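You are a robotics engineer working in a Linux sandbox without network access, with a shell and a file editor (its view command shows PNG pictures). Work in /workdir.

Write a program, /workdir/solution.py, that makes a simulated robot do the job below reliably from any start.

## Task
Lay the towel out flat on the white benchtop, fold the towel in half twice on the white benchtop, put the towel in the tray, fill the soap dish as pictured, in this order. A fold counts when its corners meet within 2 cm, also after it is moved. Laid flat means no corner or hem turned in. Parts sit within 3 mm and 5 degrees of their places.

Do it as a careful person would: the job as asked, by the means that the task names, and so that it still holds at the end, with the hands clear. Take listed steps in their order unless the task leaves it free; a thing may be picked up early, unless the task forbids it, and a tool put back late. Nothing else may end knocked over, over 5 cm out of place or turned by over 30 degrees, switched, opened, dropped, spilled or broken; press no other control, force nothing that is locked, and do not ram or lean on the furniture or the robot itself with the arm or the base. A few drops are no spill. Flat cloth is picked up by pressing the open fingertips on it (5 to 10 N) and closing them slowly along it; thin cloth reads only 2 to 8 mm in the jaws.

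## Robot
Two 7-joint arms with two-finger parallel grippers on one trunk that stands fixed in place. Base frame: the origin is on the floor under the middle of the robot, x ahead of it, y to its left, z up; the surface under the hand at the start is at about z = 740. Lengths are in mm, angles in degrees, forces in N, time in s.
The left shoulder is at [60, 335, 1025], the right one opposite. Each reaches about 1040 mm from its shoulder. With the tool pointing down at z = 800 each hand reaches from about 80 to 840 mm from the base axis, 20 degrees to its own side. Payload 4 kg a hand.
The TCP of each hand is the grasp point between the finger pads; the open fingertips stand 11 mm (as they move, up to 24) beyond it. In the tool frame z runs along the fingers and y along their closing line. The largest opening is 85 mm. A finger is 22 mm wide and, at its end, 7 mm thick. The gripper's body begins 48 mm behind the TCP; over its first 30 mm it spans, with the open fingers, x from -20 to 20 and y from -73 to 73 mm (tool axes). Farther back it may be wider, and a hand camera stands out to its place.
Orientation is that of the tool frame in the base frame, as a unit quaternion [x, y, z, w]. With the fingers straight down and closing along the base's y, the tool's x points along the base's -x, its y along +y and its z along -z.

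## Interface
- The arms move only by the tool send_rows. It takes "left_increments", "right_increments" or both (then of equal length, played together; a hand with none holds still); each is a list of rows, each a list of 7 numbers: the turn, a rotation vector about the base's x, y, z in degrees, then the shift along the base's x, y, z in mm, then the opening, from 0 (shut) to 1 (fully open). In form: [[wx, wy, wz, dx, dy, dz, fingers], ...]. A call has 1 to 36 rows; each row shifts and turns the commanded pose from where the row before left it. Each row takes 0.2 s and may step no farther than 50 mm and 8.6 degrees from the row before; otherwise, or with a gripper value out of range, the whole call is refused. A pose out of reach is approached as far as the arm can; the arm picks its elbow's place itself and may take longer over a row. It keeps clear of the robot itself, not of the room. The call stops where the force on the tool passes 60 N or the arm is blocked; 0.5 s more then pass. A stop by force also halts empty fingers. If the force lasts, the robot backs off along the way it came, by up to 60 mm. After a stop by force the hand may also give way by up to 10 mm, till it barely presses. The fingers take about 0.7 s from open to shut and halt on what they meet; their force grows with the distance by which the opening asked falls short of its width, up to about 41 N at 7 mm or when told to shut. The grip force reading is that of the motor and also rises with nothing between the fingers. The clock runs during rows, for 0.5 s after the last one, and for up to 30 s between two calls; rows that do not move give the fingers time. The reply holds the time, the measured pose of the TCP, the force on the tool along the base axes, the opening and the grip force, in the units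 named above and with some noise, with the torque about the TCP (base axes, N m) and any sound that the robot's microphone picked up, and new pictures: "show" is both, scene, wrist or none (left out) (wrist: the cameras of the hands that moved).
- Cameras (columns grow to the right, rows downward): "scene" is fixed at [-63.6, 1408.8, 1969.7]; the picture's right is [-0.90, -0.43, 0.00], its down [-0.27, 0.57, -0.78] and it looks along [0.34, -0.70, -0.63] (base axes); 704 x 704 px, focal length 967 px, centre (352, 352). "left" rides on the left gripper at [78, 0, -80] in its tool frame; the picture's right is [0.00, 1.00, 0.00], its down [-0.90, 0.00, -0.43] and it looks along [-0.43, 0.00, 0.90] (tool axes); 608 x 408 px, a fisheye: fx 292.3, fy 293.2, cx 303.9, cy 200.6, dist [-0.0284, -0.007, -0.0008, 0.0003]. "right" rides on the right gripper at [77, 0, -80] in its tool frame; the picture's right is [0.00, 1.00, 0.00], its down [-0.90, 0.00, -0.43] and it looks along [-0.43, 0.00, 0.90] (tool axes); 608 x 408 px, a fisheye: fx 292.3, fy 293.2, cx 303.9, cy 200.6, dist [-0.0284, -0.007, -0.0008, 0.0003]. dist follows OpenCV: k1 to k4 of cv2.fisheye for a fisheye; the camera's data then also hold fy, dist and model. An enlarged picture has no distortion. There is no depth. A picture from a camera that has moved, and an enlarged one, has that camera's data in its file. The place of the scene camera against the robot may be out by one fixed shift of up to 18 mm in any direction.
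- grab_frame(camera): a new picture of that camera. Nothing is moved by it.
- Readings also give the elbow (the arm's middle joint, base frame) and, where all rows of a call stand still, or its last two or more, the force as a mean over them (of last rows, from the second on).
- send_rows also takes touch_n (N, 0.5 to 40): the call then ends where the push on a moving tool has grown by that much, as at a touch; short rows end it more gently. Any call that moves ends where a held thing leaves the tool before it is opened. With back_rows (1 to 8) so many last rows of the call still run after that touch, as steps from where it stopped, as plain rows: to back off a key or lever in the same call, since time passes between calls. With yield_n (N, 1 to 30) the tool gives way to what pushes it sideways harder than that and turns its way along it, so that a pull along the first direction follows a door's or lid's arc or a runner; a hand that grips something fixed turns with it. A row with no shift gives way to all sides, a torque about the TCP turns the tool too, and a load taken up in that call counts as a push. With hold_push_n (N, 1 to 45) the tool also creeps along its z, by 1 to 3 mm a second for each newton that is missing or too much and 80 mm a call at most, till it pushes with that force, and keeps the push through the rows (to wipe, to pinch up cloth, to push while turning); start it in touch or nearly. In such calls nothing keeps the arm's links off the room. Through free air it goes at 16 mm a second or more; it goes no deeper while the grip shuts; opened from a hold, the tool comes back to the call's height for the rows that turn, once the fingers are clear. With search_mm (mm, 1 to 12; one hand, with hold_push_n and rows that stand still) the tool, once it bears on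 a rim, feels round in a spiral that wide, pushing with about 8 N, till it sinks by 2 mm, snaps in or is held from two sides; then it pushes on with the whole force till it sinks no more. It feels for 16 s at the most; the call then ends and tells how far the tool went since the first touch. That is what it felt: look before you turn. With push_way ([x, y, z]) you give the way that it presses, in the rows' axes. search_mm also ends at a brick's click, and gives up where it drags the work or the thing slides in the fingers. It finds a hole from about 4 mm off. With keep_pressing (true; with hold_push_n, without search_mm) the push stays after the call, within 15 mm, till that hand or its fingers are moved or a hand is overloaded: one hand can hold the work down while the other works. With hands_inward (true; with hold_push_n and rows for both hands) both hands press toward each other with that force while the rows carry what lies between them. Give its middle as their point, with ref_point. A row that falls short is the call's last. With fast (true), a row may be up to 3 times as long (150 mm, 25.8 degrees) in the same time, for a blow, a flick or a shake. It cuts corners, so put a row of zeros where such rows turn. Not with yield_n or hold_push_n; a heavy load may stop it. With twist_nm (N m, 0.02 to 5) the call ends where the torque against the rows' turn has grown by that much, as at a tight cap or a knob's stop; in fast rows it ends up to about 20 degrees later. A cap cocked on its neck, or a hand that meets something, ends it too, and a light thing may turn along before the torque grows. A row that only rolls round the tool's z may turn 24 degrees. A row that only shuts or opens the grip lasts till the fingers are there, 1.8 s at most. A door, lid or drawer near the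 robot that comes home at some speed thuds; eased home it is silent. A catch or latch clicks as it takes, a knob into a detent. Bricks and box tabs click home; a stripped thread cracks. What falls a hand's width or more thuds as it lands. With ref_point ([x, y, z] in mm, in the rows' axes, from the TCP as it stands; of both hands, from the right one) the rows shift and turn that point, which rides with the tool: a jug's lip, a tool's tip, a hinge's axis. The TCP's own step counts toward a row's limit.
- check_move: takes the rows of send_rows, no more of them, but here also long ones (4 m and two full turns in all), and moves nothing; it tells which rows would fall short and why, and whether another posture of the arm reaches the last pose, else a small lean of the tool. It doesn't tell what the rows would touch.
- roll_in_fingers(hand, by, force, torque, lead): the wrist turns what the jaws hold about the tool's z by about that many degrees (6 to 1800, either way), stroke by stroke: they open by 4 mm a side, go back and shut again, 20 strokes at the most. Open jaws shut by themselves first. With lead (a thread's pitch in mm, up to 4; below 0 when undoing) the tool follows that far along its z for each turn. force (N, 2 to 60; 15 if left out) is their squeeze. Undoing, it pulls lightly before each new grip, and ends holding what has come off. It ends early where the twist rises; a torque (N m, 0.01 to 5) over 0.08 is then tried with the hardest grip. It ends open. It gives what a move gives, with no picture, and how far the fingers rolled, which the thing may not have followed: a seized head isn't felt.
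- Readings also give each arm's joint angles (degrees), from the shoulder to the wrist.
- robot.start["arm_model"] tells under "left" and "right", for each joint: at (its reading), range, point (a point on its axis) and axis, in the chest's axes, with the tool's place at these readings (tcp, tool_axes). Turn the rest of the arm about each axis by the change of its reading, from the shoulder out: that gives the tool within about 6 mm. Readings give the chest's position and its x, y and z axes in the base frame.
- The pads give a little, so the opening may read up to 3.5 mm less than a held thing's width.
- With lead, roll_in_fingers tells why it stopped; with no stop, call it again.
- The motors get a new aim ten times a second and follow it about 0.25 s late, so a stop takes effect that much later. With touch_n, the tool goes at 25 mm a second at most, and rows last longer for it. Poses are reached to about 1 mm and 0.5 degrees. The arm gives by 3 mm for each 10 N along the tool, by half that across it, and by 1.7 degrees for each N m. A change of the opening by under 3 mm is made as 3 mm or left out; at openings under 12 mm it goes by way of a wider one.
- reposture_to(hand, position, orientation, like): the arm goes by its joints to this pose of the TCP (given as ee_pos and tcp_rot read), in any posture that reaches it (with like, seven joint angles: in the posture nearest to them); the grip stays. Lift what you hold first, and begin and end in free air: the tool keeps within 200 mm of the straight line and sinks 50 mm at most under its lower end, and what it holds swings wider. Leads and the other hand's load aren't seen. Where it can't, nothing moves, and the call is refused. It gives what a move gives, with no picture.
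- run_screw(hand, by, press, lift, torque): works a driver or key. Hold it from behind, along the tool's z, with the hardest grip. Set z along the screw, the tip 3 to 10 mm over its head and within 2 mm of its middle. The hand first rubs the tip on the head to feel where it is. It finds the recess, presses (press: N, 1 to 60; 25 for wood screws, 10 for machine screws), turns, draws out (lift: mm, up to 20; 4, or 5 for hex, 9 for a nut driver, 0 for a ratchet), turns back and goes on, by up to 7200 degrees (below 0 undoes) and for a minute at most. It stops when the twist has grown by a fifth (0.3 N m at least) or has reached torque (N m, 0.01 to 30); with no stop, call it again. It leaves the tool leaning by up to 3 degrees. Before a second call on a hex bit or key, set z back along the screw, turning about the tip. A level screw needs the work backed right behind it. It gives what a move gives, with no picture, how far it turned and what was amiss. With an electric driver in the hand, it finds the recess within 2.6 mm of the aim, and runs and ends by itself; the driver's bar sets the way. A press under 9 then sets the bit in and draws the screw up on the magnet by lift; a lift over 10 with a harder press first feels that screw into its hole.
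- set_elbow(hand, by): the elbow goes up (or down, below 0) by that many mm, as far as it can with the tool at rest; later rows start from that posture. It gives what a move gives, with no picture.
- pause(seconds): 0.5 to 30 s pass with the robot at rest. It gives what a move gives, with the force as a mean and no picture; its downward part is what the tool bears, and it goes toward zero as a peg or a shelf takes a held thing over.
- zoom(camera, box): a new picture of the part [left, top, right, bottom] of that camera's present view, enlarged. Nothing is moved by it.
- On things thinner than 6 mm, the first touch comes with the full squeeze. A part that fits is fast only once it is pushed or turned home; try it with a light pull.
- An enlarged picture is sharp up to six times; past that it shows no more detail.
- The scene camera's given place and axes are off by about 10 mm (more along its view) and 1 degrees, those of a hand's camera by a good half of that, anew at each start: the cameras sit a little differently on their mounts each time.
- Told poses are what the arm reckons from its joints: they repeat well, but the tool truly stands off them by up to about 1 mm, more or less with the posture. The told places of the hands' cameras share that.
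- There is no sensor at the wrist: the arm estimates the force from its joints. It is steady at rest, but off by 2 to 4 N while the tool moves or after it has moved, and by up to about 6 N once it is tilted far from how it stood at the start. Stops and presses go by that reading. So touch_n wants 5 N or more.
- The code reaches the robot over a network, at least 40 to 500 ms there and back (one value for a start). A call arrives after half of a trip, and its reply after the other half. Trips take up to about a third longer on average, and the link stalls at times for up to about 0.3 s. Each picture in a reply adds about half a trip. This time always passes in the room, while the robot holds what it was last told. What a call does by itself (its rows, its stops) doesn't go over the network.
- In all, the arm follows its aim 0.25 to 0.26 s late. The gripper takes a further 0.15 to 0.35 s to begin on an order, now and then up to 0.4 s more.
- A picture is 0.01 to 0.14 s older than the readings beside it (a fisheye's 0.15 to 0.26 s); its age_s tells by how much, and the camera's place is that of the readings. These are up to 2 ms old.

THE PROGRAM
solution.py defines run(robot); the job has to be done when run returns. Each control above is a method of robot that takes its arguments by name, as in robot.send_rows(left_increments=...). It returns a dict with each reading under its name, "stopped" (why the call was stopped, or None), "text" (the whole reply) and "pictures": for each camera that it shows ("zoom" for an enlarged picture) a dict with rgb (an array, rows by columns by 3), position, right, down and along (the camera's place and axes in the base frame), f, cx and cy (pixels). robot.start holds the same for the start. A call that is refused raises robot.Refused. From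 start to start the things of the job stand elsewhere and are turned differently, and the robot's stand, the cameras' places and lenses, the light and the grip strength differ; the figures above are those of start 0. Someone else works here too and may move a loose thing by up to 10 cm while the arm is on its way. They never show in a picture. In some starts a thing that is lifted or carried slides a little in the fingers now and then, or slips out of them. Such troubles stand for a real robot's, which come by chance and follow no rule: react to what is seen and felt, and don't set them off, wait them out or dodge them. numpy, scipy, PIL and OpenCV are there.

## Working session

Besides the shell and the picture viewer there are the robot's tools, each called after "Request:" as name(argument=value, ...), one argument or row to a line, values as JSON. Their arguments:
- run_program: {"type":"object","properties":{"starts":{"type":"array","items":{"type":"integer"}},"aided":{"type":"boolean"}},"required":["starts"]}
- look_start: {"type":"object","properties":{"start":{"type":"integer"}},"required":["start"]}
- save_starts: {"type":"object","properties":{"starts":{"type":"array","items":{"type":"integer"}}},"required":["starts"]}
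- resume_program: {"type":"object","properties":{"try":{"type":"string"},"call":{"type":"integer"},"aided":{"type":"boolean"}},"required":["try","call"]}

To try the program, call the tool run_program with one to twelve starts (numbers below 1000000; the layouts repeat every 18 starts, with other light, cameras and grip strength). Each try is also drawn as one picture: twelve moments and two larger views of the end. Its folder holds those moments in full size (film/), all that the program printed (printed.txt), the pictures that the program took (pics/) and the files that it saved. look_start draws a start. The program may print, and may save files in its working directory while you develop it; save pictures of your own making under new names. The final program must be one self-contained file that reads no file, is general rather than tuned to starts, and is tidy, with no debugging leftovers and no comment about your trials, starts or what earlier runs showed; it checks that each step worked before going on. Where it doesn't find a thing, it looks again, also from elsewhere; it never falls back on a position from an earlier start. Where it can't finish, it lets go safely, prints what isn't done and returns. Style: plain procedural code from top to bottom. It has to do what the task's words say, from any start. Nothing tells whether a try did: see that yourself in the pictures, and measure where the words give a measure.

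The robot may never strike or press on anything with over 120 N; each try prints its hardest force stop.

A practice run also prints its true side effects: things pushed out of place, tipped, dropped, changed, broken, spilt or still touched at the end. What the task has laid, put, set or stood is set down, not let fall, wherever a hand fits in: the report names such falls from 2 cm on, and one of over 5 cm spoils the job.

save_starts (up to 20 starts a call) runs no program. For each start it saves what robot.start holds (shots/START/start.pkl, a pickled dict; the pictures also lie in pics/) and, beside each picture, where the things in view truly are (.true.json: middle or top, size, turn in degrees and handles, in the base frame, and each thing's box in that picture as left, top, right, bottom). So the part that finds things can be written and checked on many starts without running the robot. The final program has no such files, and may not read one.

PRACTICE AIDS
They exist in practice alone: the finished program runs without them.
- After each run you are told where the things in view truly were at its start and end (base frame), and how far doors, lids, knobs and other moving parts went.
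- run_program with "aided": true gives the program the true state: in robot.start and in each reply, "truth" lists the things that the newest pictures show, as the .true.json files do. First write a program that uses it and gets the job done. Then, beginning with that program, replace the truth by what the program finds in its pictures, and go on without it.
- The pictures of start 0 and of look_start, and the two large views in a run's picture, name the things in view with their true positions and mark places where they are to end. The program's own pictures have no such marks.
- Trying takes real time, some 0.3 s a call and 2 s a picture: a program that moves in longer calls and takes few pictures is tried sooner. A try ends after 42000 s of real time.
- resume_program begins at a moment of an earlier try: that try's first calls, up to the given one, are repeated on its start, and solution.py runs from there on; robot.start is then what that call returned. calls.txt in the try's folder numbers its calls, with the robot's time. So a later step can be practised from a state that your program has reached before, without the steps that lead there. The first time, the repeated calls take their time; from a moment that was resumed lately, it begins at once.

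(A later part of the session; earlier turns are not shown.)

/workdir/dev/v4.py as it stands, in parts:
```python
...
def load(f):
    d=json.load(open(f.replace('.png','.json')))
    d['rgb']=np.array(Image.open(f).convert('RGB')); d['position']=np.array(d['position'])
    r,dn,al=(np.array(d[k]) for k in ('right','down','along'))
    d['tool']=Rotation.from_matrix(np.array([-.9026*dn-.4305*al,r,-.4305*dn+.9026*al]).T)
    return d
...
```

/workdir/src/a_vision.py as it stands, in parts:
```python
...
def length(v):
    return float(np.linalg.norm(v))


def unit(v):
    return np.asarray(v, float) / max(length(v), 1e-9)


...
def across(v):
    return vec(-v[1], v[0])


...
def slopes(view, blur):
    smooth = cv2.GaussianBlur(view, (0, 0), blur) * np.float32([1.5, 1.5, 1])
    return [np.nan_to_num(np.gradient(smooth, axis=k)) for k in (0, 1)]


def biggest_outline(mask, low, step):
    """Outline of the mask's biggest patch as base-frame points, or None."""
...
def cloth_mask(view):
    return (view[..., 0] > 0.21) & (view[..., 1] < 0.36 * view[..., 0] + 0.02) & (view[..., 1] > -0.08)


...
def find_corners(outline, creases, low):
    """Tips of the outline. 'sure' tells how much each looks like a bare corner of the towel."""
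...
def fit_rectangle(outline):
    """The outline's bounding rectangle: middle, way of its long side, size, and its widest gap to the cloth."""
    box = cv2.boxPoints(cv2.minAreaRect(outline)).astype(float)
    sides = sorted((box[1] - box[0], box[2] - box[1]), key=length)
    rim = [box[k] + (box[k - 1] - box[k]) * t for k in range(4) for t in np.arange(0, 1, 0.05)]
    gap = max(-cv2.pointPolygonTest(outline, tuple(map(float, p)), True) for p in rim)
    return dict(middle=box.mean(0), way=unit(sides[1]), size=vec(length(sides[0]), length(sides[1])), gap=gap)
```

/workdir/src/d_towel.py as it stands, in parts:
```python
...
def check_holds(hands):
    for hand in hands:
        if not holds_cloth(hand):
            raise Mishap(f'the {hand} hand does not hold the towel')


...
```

View /workdir/view/m.png

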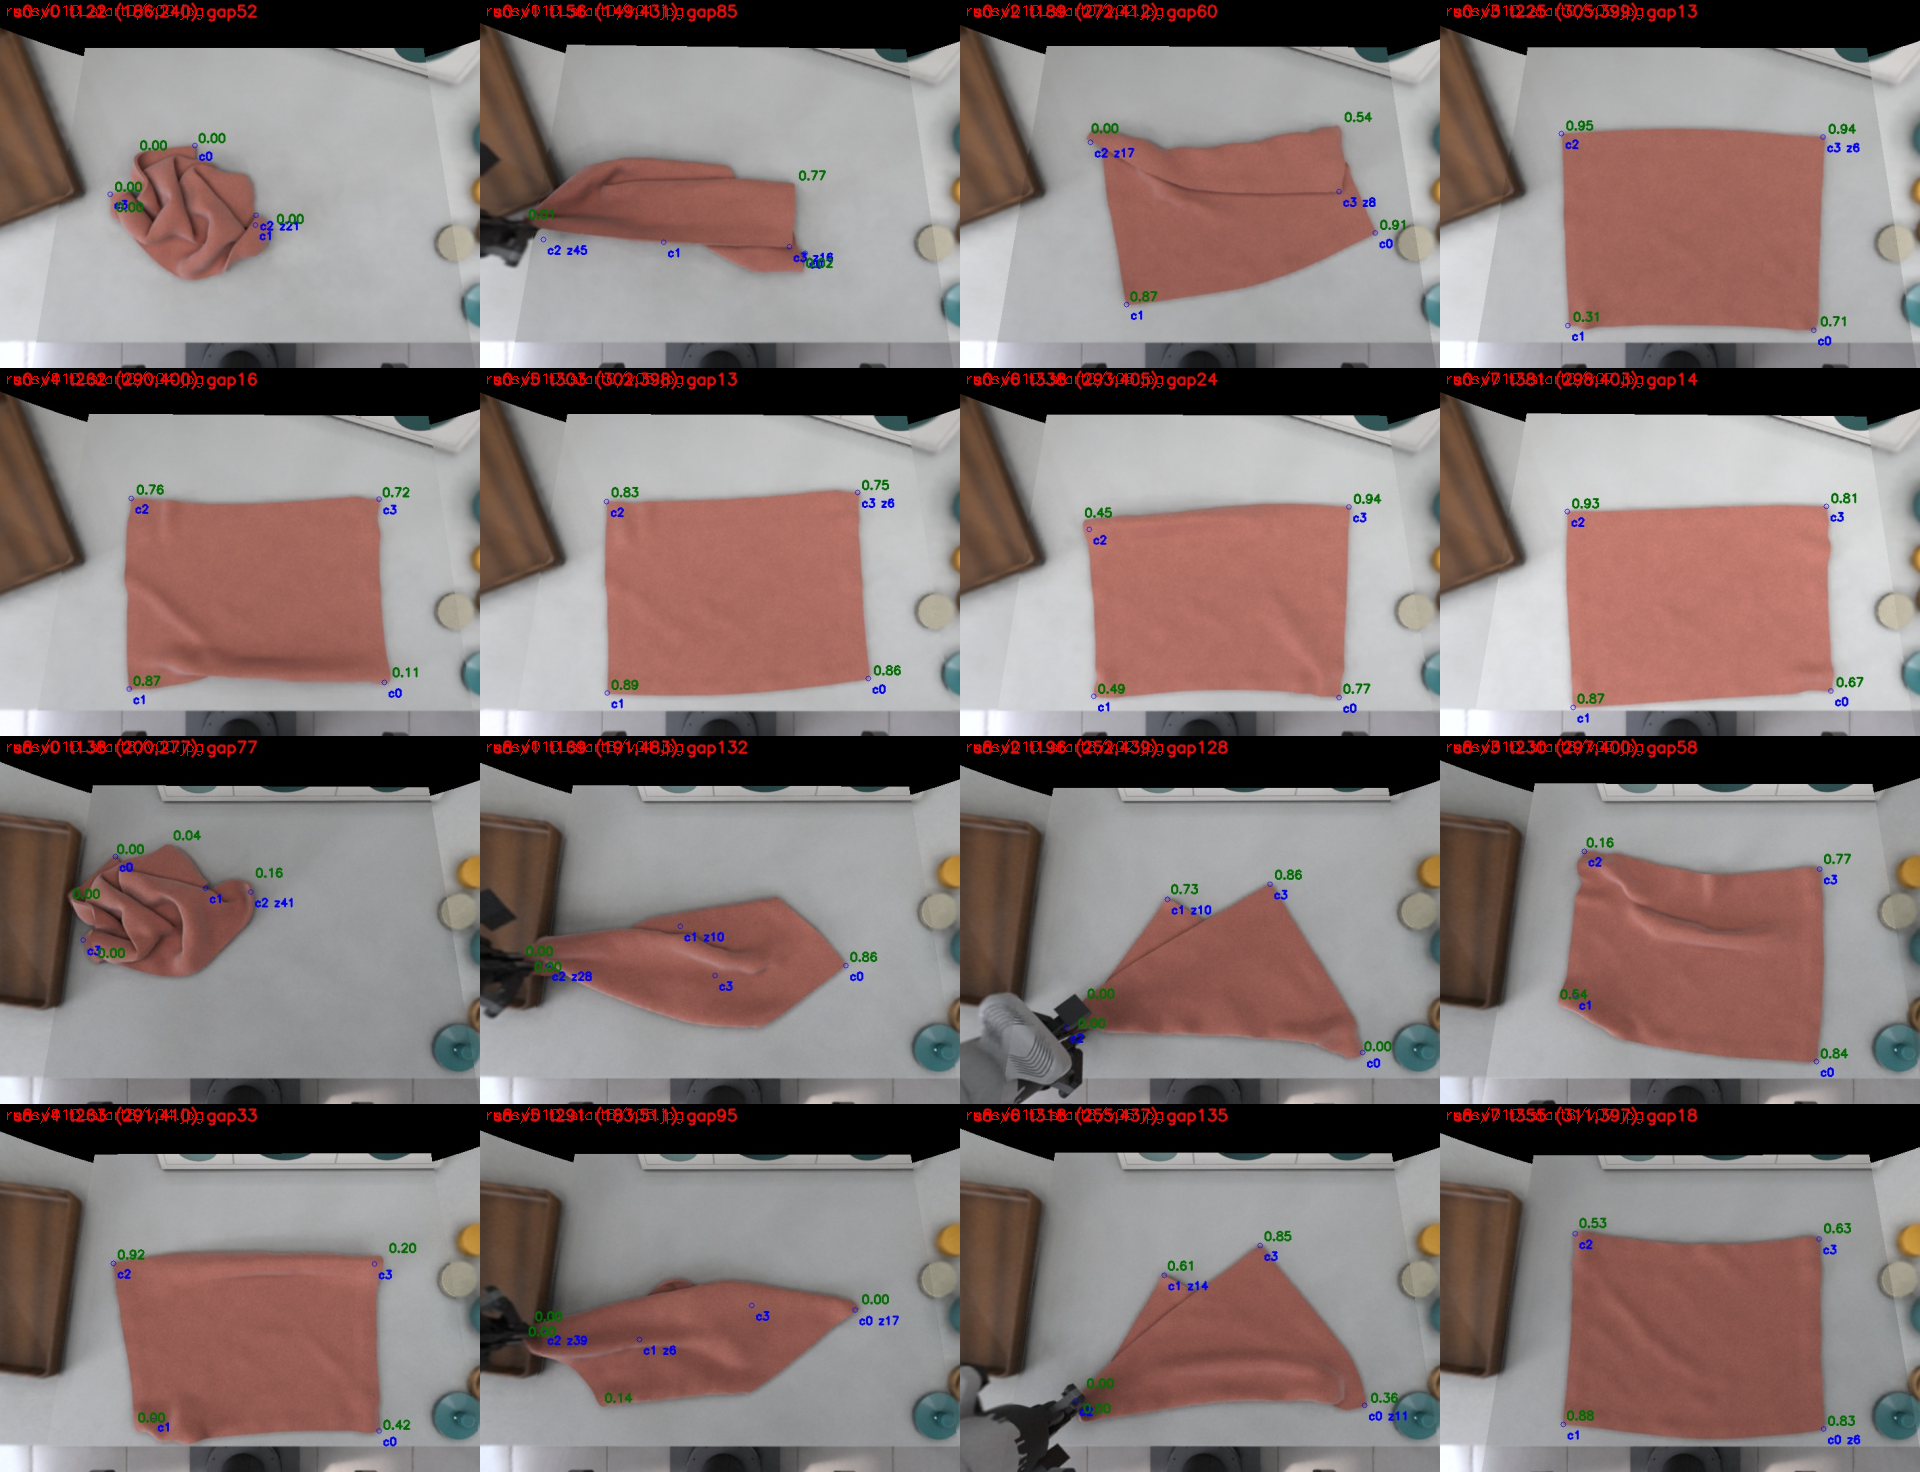

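```bash
cd /workdir && cat > dev/sheet.py <<'E'
import sys, glob, cv2, numpy as np
run=sys.argv[1]; ks=sys.argv[2].split(','); w=int(sys.argv[3]) if len(sys.argv)>3 else 250; n=int(sys.argv[4]) if len(sys.argv)>4 else 8
rows=[]
for k in ks:
    ims=[cv2.imread(f) for f in sorted(glob.glob(f'runs/{run}_start{k}/v*.jpg'))]
    out=[]
    for i,im in enumerate(ims):
        im=im[90:,50:-20].copy(); im=cv2.resize(im,(w,int(im.shape[0]*w/im.shape[1])),interpolation=cv2.INTER_AREA); cv2.putText(im,f's{k} v{i}',(3,14),0,.5,(0,0,255),2); out.append(im)
    if not out: continue
    while len(out)%n: out.append(np.zeros_like(out[0]))
    for i in range(0,len(out),n): rows.append(np.hstack([cv2.resize(o,out[0].shape[1::-1]) for o in out[i:i+n]]))
cv2.imwrite('view/m.png',np.vstack(rows))
E
python dev/sheet.py 010 1,2,3,4,5,6,7,9,10,11 250; for k in 1 2 3 4 5 6 7 9 10 11; do echo -n "s$k: "; grep -o "> [a-z_]*\|!! [a-z_]* Mishap('[^']*'\|STOP.\{40\}" runs/010_start$k/log.txt | grep -v "move_part\|release" | sed 's/> //; s/spread_//; s/Mishap//; s/does not hold the towel//' | tr '\n' ';'; echo; done
```

```text
s1: ;;;;;;;;draw_out;;;;;draw_out;;;;;draw_out;;;;;with_partner;;;;;;;with_partner;;;;;;;from_pair;;;;;;;from_pair;;;;;;;
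s2: ;;;STOP stopped in row 6 (right hand): the held;!! pick_part ('the loofah is not in the fingers';;STOP stopped in row 6 (right hand): the held;!! pick_part ('the loofah is not in the fingers';;;;;;;;;draw_out;;;;;with_partner;;;;;;;draw_out;;;;;with_partner;;;;;;;from_pair;;;;;;;from_pair;;;;;;;from_pair;;;;;;;from_pair;;;;!! carry ('the left hand did not get there: out of reach';put_towel_down;
s3: ;;;;;;;;;;draw_out;;;;;with_partner;;;;;;;with_partner;;;;;;;from_pair;;;;;;;from_pair;;;;;;;from_pair;;;;;;;from_pair;;;;;;;from_pair;;;;;;;
s4: ;;;;;;;;draw_out;;;;;draw_out;;;;;draw_out;;;;;draw_out;;;;;draw_out;;;;;with_partner;;;;;;;
s5: ;;;;;;;;draw_out;;;;;draw_out;;;;;with_partner;;;;;;;draw_out;;!! carry ('the right hand did not get there: out of reach';put_towel_down;draw_out;;!! carry ('the right hand did not get there: out of reach';put_towel_down;draw_out;;;;;
s6: ;;;;;;;;;STOP stopped in row 6 (right hand): the held;!! pick_part ('the loofah is not in the fingers';;;draw_out;;;;;draw_out;;;;;draw_out;;;;;draw_out;;;;;draw_out;;;;;with_partner;;;;;;;
s7: ;;;;;!! pick_part ('the grid is not in the fingers';;;;;draw_out;;;;;with_partner;;;;;;;with_partner;;;;;;;with_partner;;;;;;;with_partner;;;;;;;with_partner;;;;;;;with_partner;;;;;;;with_partner;;;;;;;
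s9: ;;;;;;;;;;;;draw_out;;;;;draw_out;;;;;draw_out;;;;;draw_out;;;;;draw_out;;;;;with_partner;;;;;;;
s10: ;;;;;;;;;;;;draw_out;;;;;with_partner;;;;;;;with_partner;;;;;;;from_pair;;;;;;;from_pair;;;;;;;from_pair;;;;;;;from_pair;;;;;;;from_pair;;;;;;;
s11: ;;;;STOP stopped in row 7 (right hand): the held;;;;;;;;!! pick_part ('the lid is not in the fingers';;;draw_out;;;;;draw_out;!! pinch ('the left hand ';put_towel_down;draw_out;;;;;with_partner;;;;;;;with_partner;;;;;;;from_pair;;;;;;;draw_out;;;;;
```

View /workdir/view/m.png

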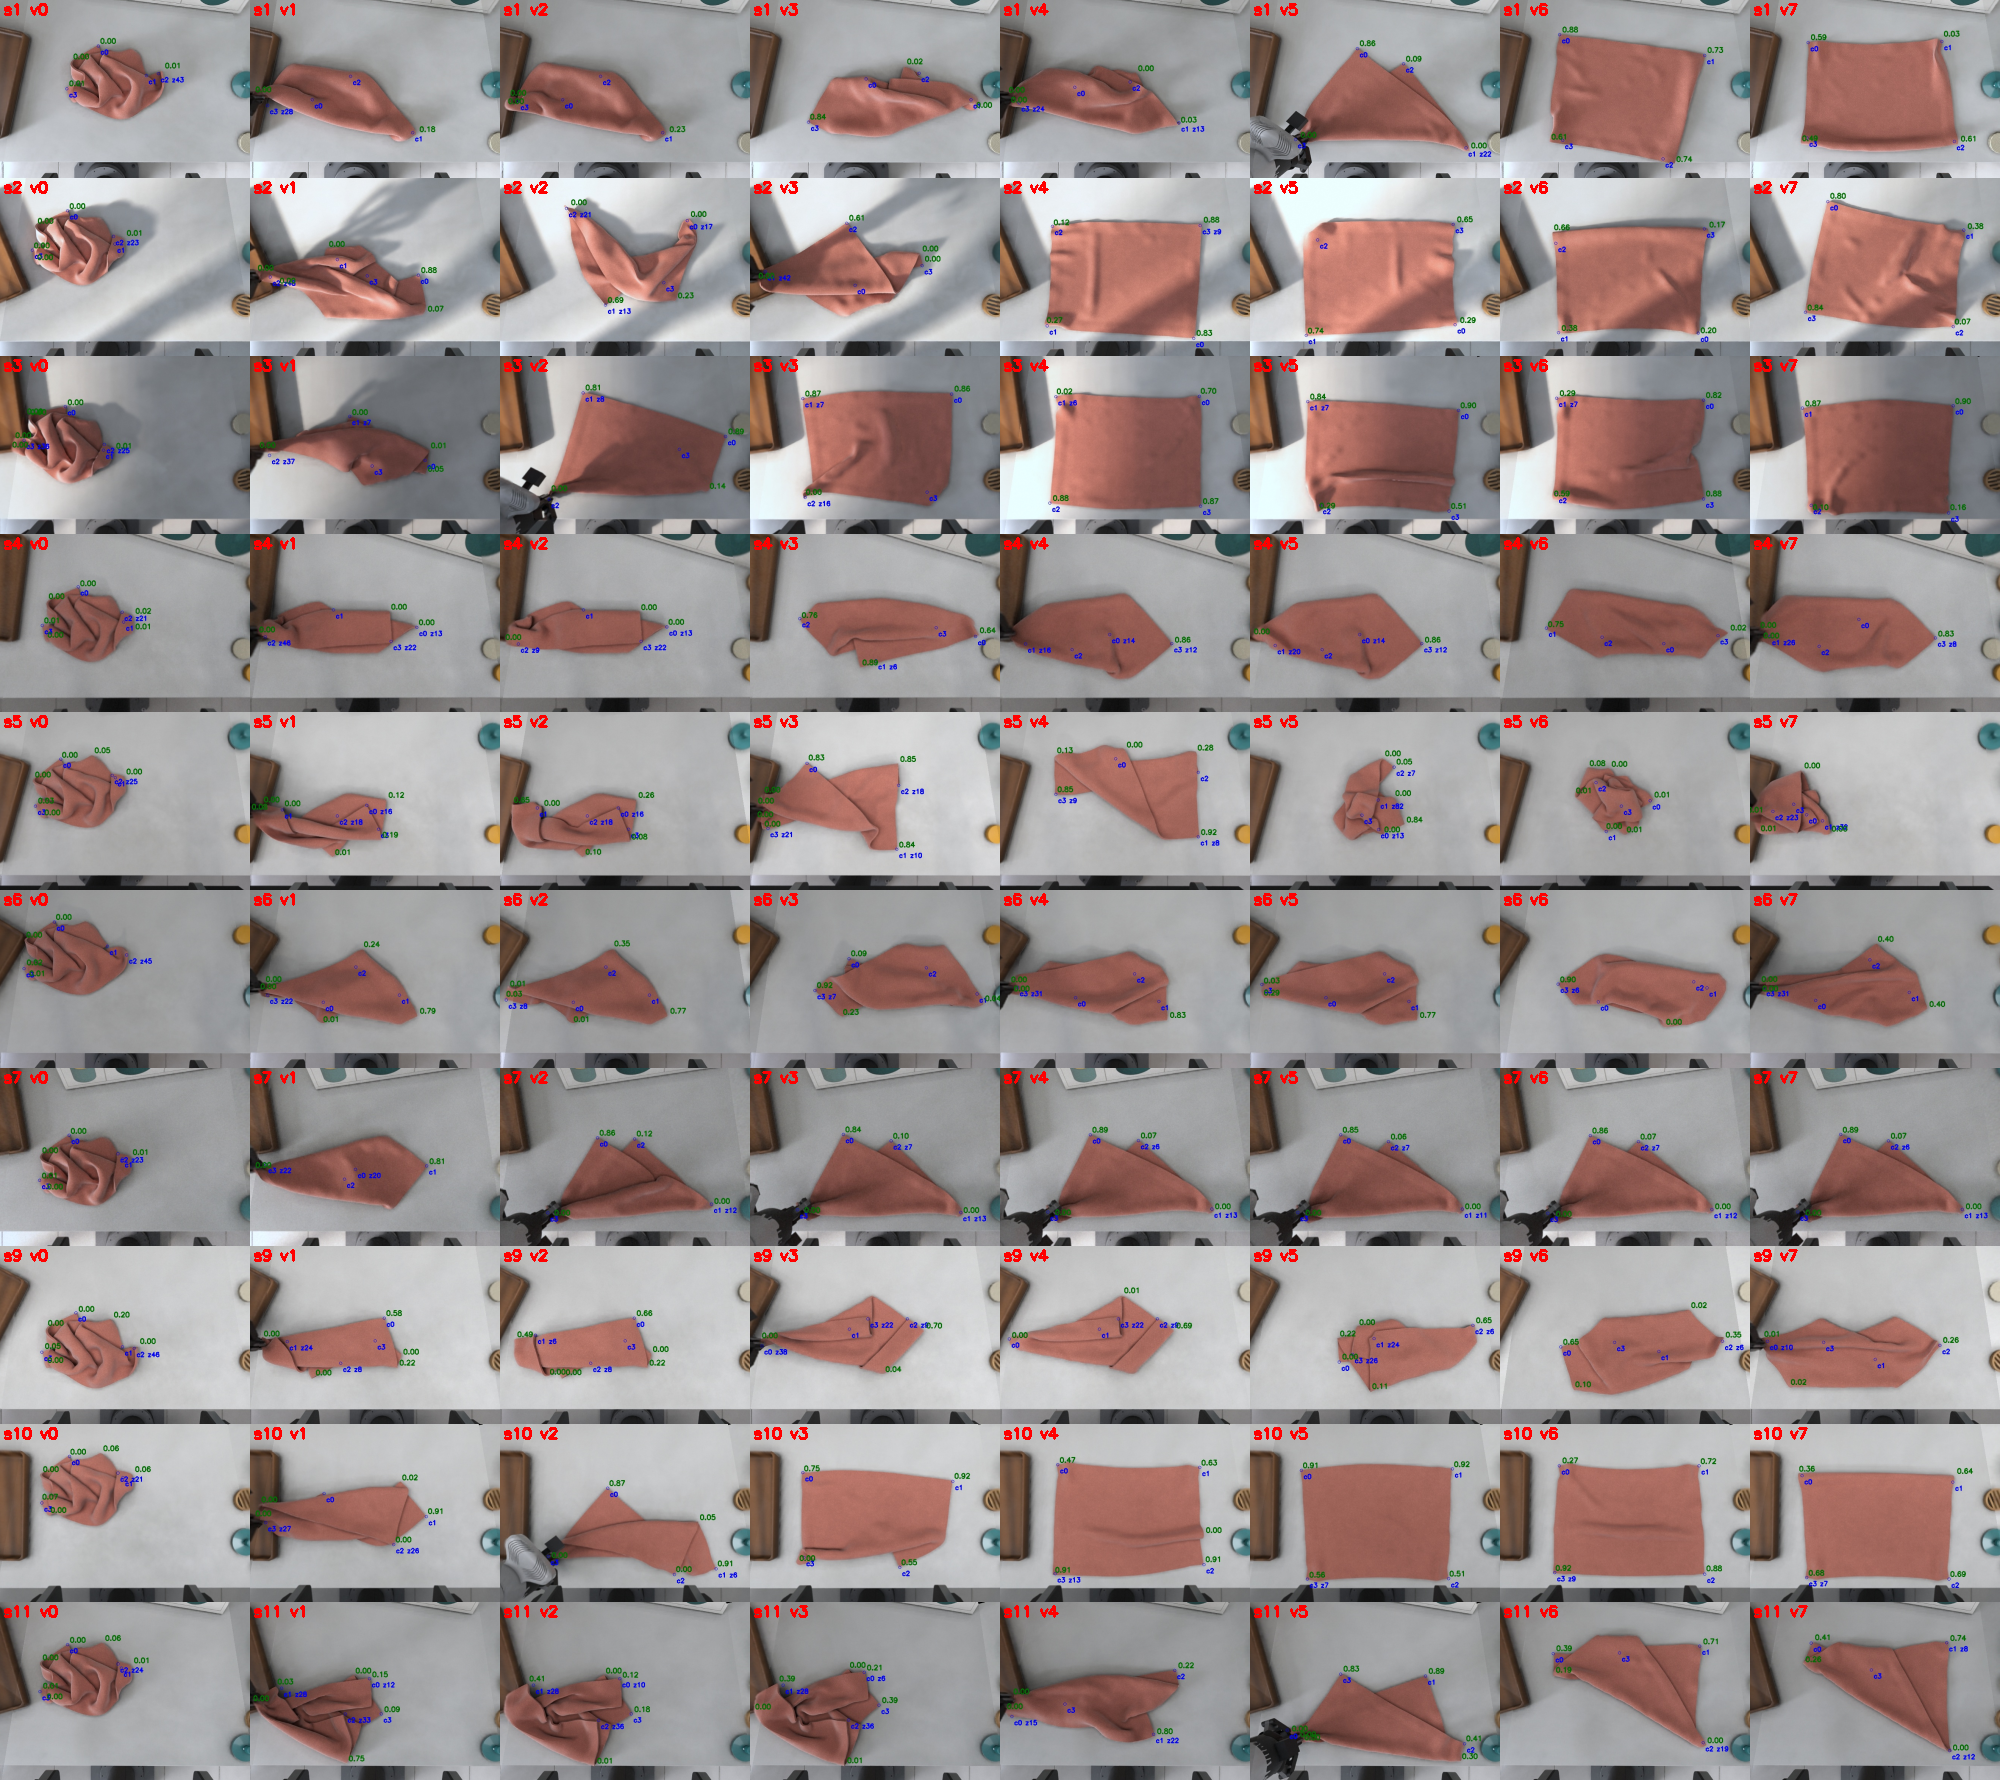

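```bash
cd /workdir && cat > dev/v5.py <<'E'
import pickle, sys, glob
exec(open('src/a_vision.py').read())
np.set_printoptions(precision=2,suppress=True,linewidth=220)
def get(f):
    d=pickle.load(open(f,'rb')); v=d['view'].astype(np.float32); low=d['low']
    o=biggest_outline(cloth_mask(cv2.GaussianBlur(v,(0,0),1.)),low,1.)
    cr=np.hypot(*(s[...,2] for s in slopes(v,1.2)))
    d.update(view=v,outline=o,creases=cr,corners=find_corners(o,cr,low),true=np.array(d['truth']['own_corners']))
    return d
if __name__=='__main__':
  for k in range(12):
    for f in sorted(glob.glob(f'runs/010_start{k}/v*.pkl')):
        d=get(f)
        if not d['holds']: continue
        h=d['left'][:2]; T=d['true']; dist=np.linalg.norm(T[:,:2]-h,axis=1); i=dist.argmin()
        far=d['outline'][np.linalg.norm(d['outline']-h,axis=1).argmax()]; e=np.linalg.norm(T[:,:2]-far,axis=1)
        s=' '.join('[d%.0f s%.2f c%d:%.0f st%.2f]'%(length(c['point']-h),c['sure'],np.linalg.norm(T[:,:2]-c['point'],axis=1).argmin(),np.linalg.norm(T[:,:2]-c['point'],axis=1).min(),max(l@unit(h-c['point']) for l in c['legs'])) for c in d['corners'] if length(c['point']-h)>150 and c['sure']>.05)
        print(k,f[-6:-4],'held c%d:%.0f'%(i,dist[i]),'tail %.0f c%d:%.0f'%(length(far-h),e.argmin(),e.min()),s)
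E
python dev/v5.py; grep -h "carry  -> True" runs/010_start*/log.txt | cut -c1-140 | head -30; grep -h "!! carry" runs/010_start*/log.txt | cut -c1-300
```

```text
0 01 held c2:17 tail 392 c0:7 [d381 s0.77 c3:96 st0.96]
1 01 held c3:21 tail 393 c1:7 [d398 s0.18 c1:12 st0.78]
1 04 held c3:12 tail 424 c1:2 
1 05 held c3:23 tail 435 c1:10 [d328 s0.09 c2:1 st1.00] [d276 s0.86 c0:1 st0.99]
2 01 held c2:2 tail 418 c0:90 [d421 s0.07 c0:103 st0.93] [d392 s0.88 c0:1 st0.96]
2 03 held c1:18 tail 402 c3:4 [d246 s0.61 c2:2 st1.00]
3 01 held c2:4 tail 418 c0:28 
3 02 held c2:4 tail 491 c0:1 [d417 s0.14 c3:132 st1.00] [d493 s0.89 c0:1 st0.76] [d292 s0.81 c1:2 st1.00]
4 01 held c2:19 tail 386 c0:1 
4 04 held c1:34 tail 400 c3:3 [d402 s0.86 c3:3 st0.71]
4 07 held c1:12 tail 433 c3:3 [d436 s0.83 c3:2 st0.71]
5 01 held c1:31 tail 306 c0:52 [d300 s0.19 c3:28 st0.97] [d307 s0.12 c0:54 st0.97]
5 03 held c3:49 tail 357 c2:55 [d350 s0.84 c1:1 st0.94] [d358 s0.86 c2:57 st0.98] [d158 s0.83 c0:3 st1.00]
5 07 held c2:6 tail 168 c1:38 
6 01 held c3:21 tail 392 c1:71 [d395 s0.79 c1:73 st0.80] [d260 s0.24 c2:50 st0.99]
6 04 held c3:9 tail 394 c1:51 [d396 s0.83 c1:54 st0.95]
6 07 held c3:16 tail 416 c1:62 [d417 s0.40 c1:64 st0.78] [d302 s0.40 c2:45 st0.97]
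7 01 held c3:12 tail 411 c1:3 [d413 s0.81 c1:1 st0.77]
7 02 held c3:19 tail 415 c1:2 [d284 s0.12 c2:1 st1.00] [d223 s0.86 c0:2 st1.00]
7 03 held c3:20 tail 416 c1:5 [d288 s0.09 c2:1 st1.00] [d219 s0.84 c0:1 st1.00]
7 04 held c3:20 tail 417 c1:3 [d287 s0.07 c2:1 st1.00] [d220 s0.89 c0:1 st1.00]
7 05 held c3:20 tail 418 c1:2 [d285 s0.06 c2:1 st1.00] [d220 s0.85 c0:2 st1.00]
7 06 held c3:20 tail 417 c1:3 [d286 s0.07 c2:1 st1.00] [d219 s0.86 c0:1 st1.00]
7 07 held c3:19 tail 419 c1:5 [d286 s0.07 c2:1 st1.00] [d219 s0.89 c0:1 st1.00]
8 01 held c2:1 tail 450 c0:4 [d452 s0.86 c0:1 st0.79]
8 02 held c2:22 tail 430 c0:2 [d366 s0.86 c3:1 st0.99] [d242 s0.74 c1:3 st1.00]
8 05 held c2:9 tail 473 c0:5 
8 06 held c2:9 tail 434 c0:6 [d436 s0.36 c0:4 st0.99] [d366 s0.85 c3:2 st1.00] [d235 s0.61 c1:2 st1.00]
9 01 held c1:44 tail 345 c3:80 [d339 s0.22 c3:91 st1.00] [d307 s0.58 c0:1 st1.00]
9 03 held c0:23 tail 405 c2:51 [d408 s0.70 c2:54 st0.76]
9 07 held c0:12 tail 446 c2:2 [d449 s0.26 c2:3 st0.81]
10 01 held c3:12 tail 409 c1:4 [d410 s0.91 c1:2 st0.78]
10 02 held c3:19 tail 423 c1:2 [d424 s0.91 c1:2 st0.88] [d231 s0.87 c0:2 st1.00]
11 01 held c1:44 tail 293 c3:1 [d259 s0.76 c2:130 st0.96] [d296 s0.09 c3:2 st0.78] [d268 s0.15 c0:2 st0.96]
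11 04 held c0:48 tail 419 c2:32 [d367 s0.80 c1:6 st0.84] [d418 s0.22 c2:2 st1.00]
11 05 held c0:39 tail 433 c2:5 [d425 s0.30 c2:48 st0.99] [d432 s0.41 c2:3 st0.93] [d371 s0.89 c1:1 st0.99] [d201 s0.83 c3:1 st1.00]
 378.8 #148 carry  -> True L(400,-133,430) w5.6 F(4,0,0) R(592,-143,430) w4.8 F(-5,1,0)
 420.2 #162 !! carry Mishap('the left hand did not get there: out of reach') L(388,-331,436) w4.0 F(0,0,0) R(600,-354,436) w4.4 F(0,0,1) (43.1,35.3,-31.6,47.9,6.4,61.3,23.6) (4.4,30.2,53.1,54.7,-56.4,108,116)
 210.1 #86 !! carry Mishap('the right hand did not get there: out of reach') L(330,580,340) w85.3 F(0,0,0) R(393,-128,504) w4.9 F(-1,0,0) (-47.6,7.8,-5.5,89.9,0.90,82.3,42.1) (30.9,15.2,-0.30,47.0,0.20,118,-6.1)
 259.1 #98 !! carry Mishap('the right hand did not get there: out of reach') L(330,580,340) w85.3 F(0,0,0) R(393,-127,502) w7.3 F(-1,0,0) (-47.5,7.8,-5.4,89.8,0.90,82.3,42.1) (29.8,15.2,-2.10,47.2,0.50,117,0.10)
```

```bash
cd /workdir && cat > dev/v6.py <<'E'
exec(open('dev/v5.py').read().split("if __name__")[0])
for k in range(12):
    for f in sorted(glob.glob(f'runs/010_start{k}/v*.pkl')):
        d=get(f)
        if d['truth']['lies_open']<.78: continue
        T=d['true']; r=fit_rectangle(d['outline']); A=cv2.contourArea(d['outline'])/120000
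        box=[r['middle']+a*r['size'][1]/2*r['way']+b*r['size'][0]/2*across(r['way']) for a,b in ((1,1),(1,-1),(-1,-1),(-1,1))]
        cs=[min(d['corners'],key=lambda c:length(c['point']-p)) for p in box]
        P=np.array([c['point'] for c in cs]); sides=[length(P[i]-P[i-1]) for i in range(4)]
        err=[np.linalg.norm(T[:,:2]-p,axis=1).min() for p in P]
        m=np.zeros(d['creases'].shape,np.uint8); cv2.fillPoly(m,[(d['outline']-d['low'])[:,::-1].astype(np.int32)],1); m=cv2.erode(m,np.ones((15,15),np.uint8))>0
        print(k,f[-6:-4],'open %.2f area %.3f'%(d['truth']['lies_open'],A),'size',r['size'].round(),'sides',np.round(sides),'sure',np.round([c['sure'] for c in cs],2),'err',np.round(err),'top',d['truth']['top_z']-740,'crease %.3f %.3f'%tuple(np.percentile(d['creases'][m],[99,99.8])))
E
python dev/v6.py
```

```text
0 03 open 0.99 area 0.958 size [305. 399.] sides [376. 291. 400. 293.] sure [0.31 0.95 0.94 0.71] err [2. 1. 2. 4.] top 12.0 crease 0.011 0.015
0 04 open 0.90 area 0.884 size [290. 400.] sides [374. 275. 395. 290.] sure [0.72 0.11 0.87 0.76] err [2. 7. 0. 2.] top 30.0 crease 0.022 0.028
0 05 open 0.98 area 0.952 size [302. 398.] sides [381. 283. 400. 293.] sure [0.74 0.86 0.89 0.83] err [1. 2. 1. 2.] top 11.0 crease 0.011 0.013
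0 06 open 0.92 area 0.894 size [293. 405.] sides [409. 289. 373. 269.] sure [0.94 0.78 0.49 0.45] err [ 1.  1.  2. 18.] top 25.0 crease 0.013 0.016
0 07 open 0.99 area 0.958 size [298. 403.] sides [394. 280. 395. 298.] sure [0.81 0.67 0.87 0.93] err [1. 2. 0. 1.] top 12.0 crease 0.011 0.014
1 06 open 0.88 area 0.868 size [299. 389.] sides [335. 285. 388. 299.] sure [0.61 0.88 0.73 0.74] err [36.  1.  2. 32.] top 25.0 crease 0.025 0.037
1 07 open 0.90 area 0.888 size [294. 414.] sides [351. 280. 419. 268.] sure [0.03 0.61 0.49 0.59] err [ 7. 12. 23.  1.] top 28.0 crease 0.039 0.066
2 04 open 0.97 area 0.946 size [301. 400.] sides [397. 259. 396. 300.] sure [0.27 0.12 0.88 0.82] err [8. 4. 4. 1.] top 16.0 crease 0.041 0.052
2 05 open 0.96 area 0.937 size [297. 403.] sides [492. 266. 403.   0.] sure [0.65 0.29 0.74 0.74] err [4. 7. 2. 2.] top 23.0 crease 0.036 0.051
2 06 open 0.87 area 0.864 size [283. 410.] sides [367. 267. 410. 280.] sure [0.38 0.66 0.17 0.2 ] err [ 2. 31.  7.  5.] top 24.0 crease 0.041 0.061
2 07 open 0.92 area 0.900 size [300. 396.] sides [391. 301. 371. 254.] sure [0.84 0.8  0.38 0.07] err [2. 2. 4. 2.] top 27.0 crease 0.048 0.082
3 03 open 0.88 area 0.866 size [298. 396.] sides [478. 260. 395.   0.] sure [0.   0.87 0.86 0.86] err [5. 1. 2. 2.] top 31.0 crease 0.034 0.055
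3 04 open 0.98 area 0.938 size [302. 396.] sides [396. 282. 380. 291.] sure [0.88 0.02 0.7  0.87] err [1. 4. 3. 1.] top 11.0 crease 0.023 0.054
3 05 open 0.91 area 0.881 size [292. 399.] sides [347. 289. 398. 268.] sure [0.29 0.84 0.9  0.51] err [16.  1.  1.  1.] top 25.0 crease 0.057 0.091
3 06 open 0.92 area 0.888 size [296. 399.] sides [402. 266. 386. 260.] sure [0.59 0.29 0.82 0.88] err [17.  2.  0.  1.] top 32.0 crease 0.038 0.051
3 07 open 0.94 area 0.912 size [302. 395.] sides [396. 281. 364. 274.] sure [0.89 0.16 0.1  0.87] err [ 1.  3. 17.  1.] top 18.0 crease 0.039 0.061
8 03 open 0.89 area 0.877 size [297. 400.] sides [406. 235. 363. 297.] sure [0.54 0.16 0.77 0.84] err [32.  4.  3.  1.] top 25.0 crease 0.037 0.056
8 04 open 0.89 area 0.876 size [291. 410.] sides [414. 270. 372. 250.] sure [0.2  0.42 0.   0.92] err [20.  4. 33.  1.] top 29.0 crease 0.024 0.037
8 07 open 0.96 area 0.938 size [311. 397.] sides [398. 294. 372. 293.] sure [0.87 0.53 0.63 0.83] err [1. 4. 4. 1.] top 10.0 crease 0.016 0.021
10 04 open 0.92 area 0.902 size [299. 396.] sides [398. 290. 373. 256.] sure [0.91 0.46 0.63 0.91] err [6. 0. 2. 2.] top 28.0 crease 0.023 0.040
10 05 open 0.98 area 0.948 size [308. 398.] sides [399. 289. 371. 289.] sure [0.92 0.51 0.56 0.91] err [2. 4. 2. 2.] top 13.0 crease 0.011 0.014
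10 06 open 0.94 area 0.914 size [296. 397.] sides [397. 284. 365. 284.] sure [0.92 0.27 0.72 0.88] err [4. 2. 2. 3.] top 21.0 crease 0.018 0.025
10 07 open 0.89 area 0.883 size [283. 411.] sides [375. 276. 416. 272.] sure [0.68 0.36 0.64 0.69] err [ 1. 15. 17.  3.] top 23.0 crease 0.011 0.014
```

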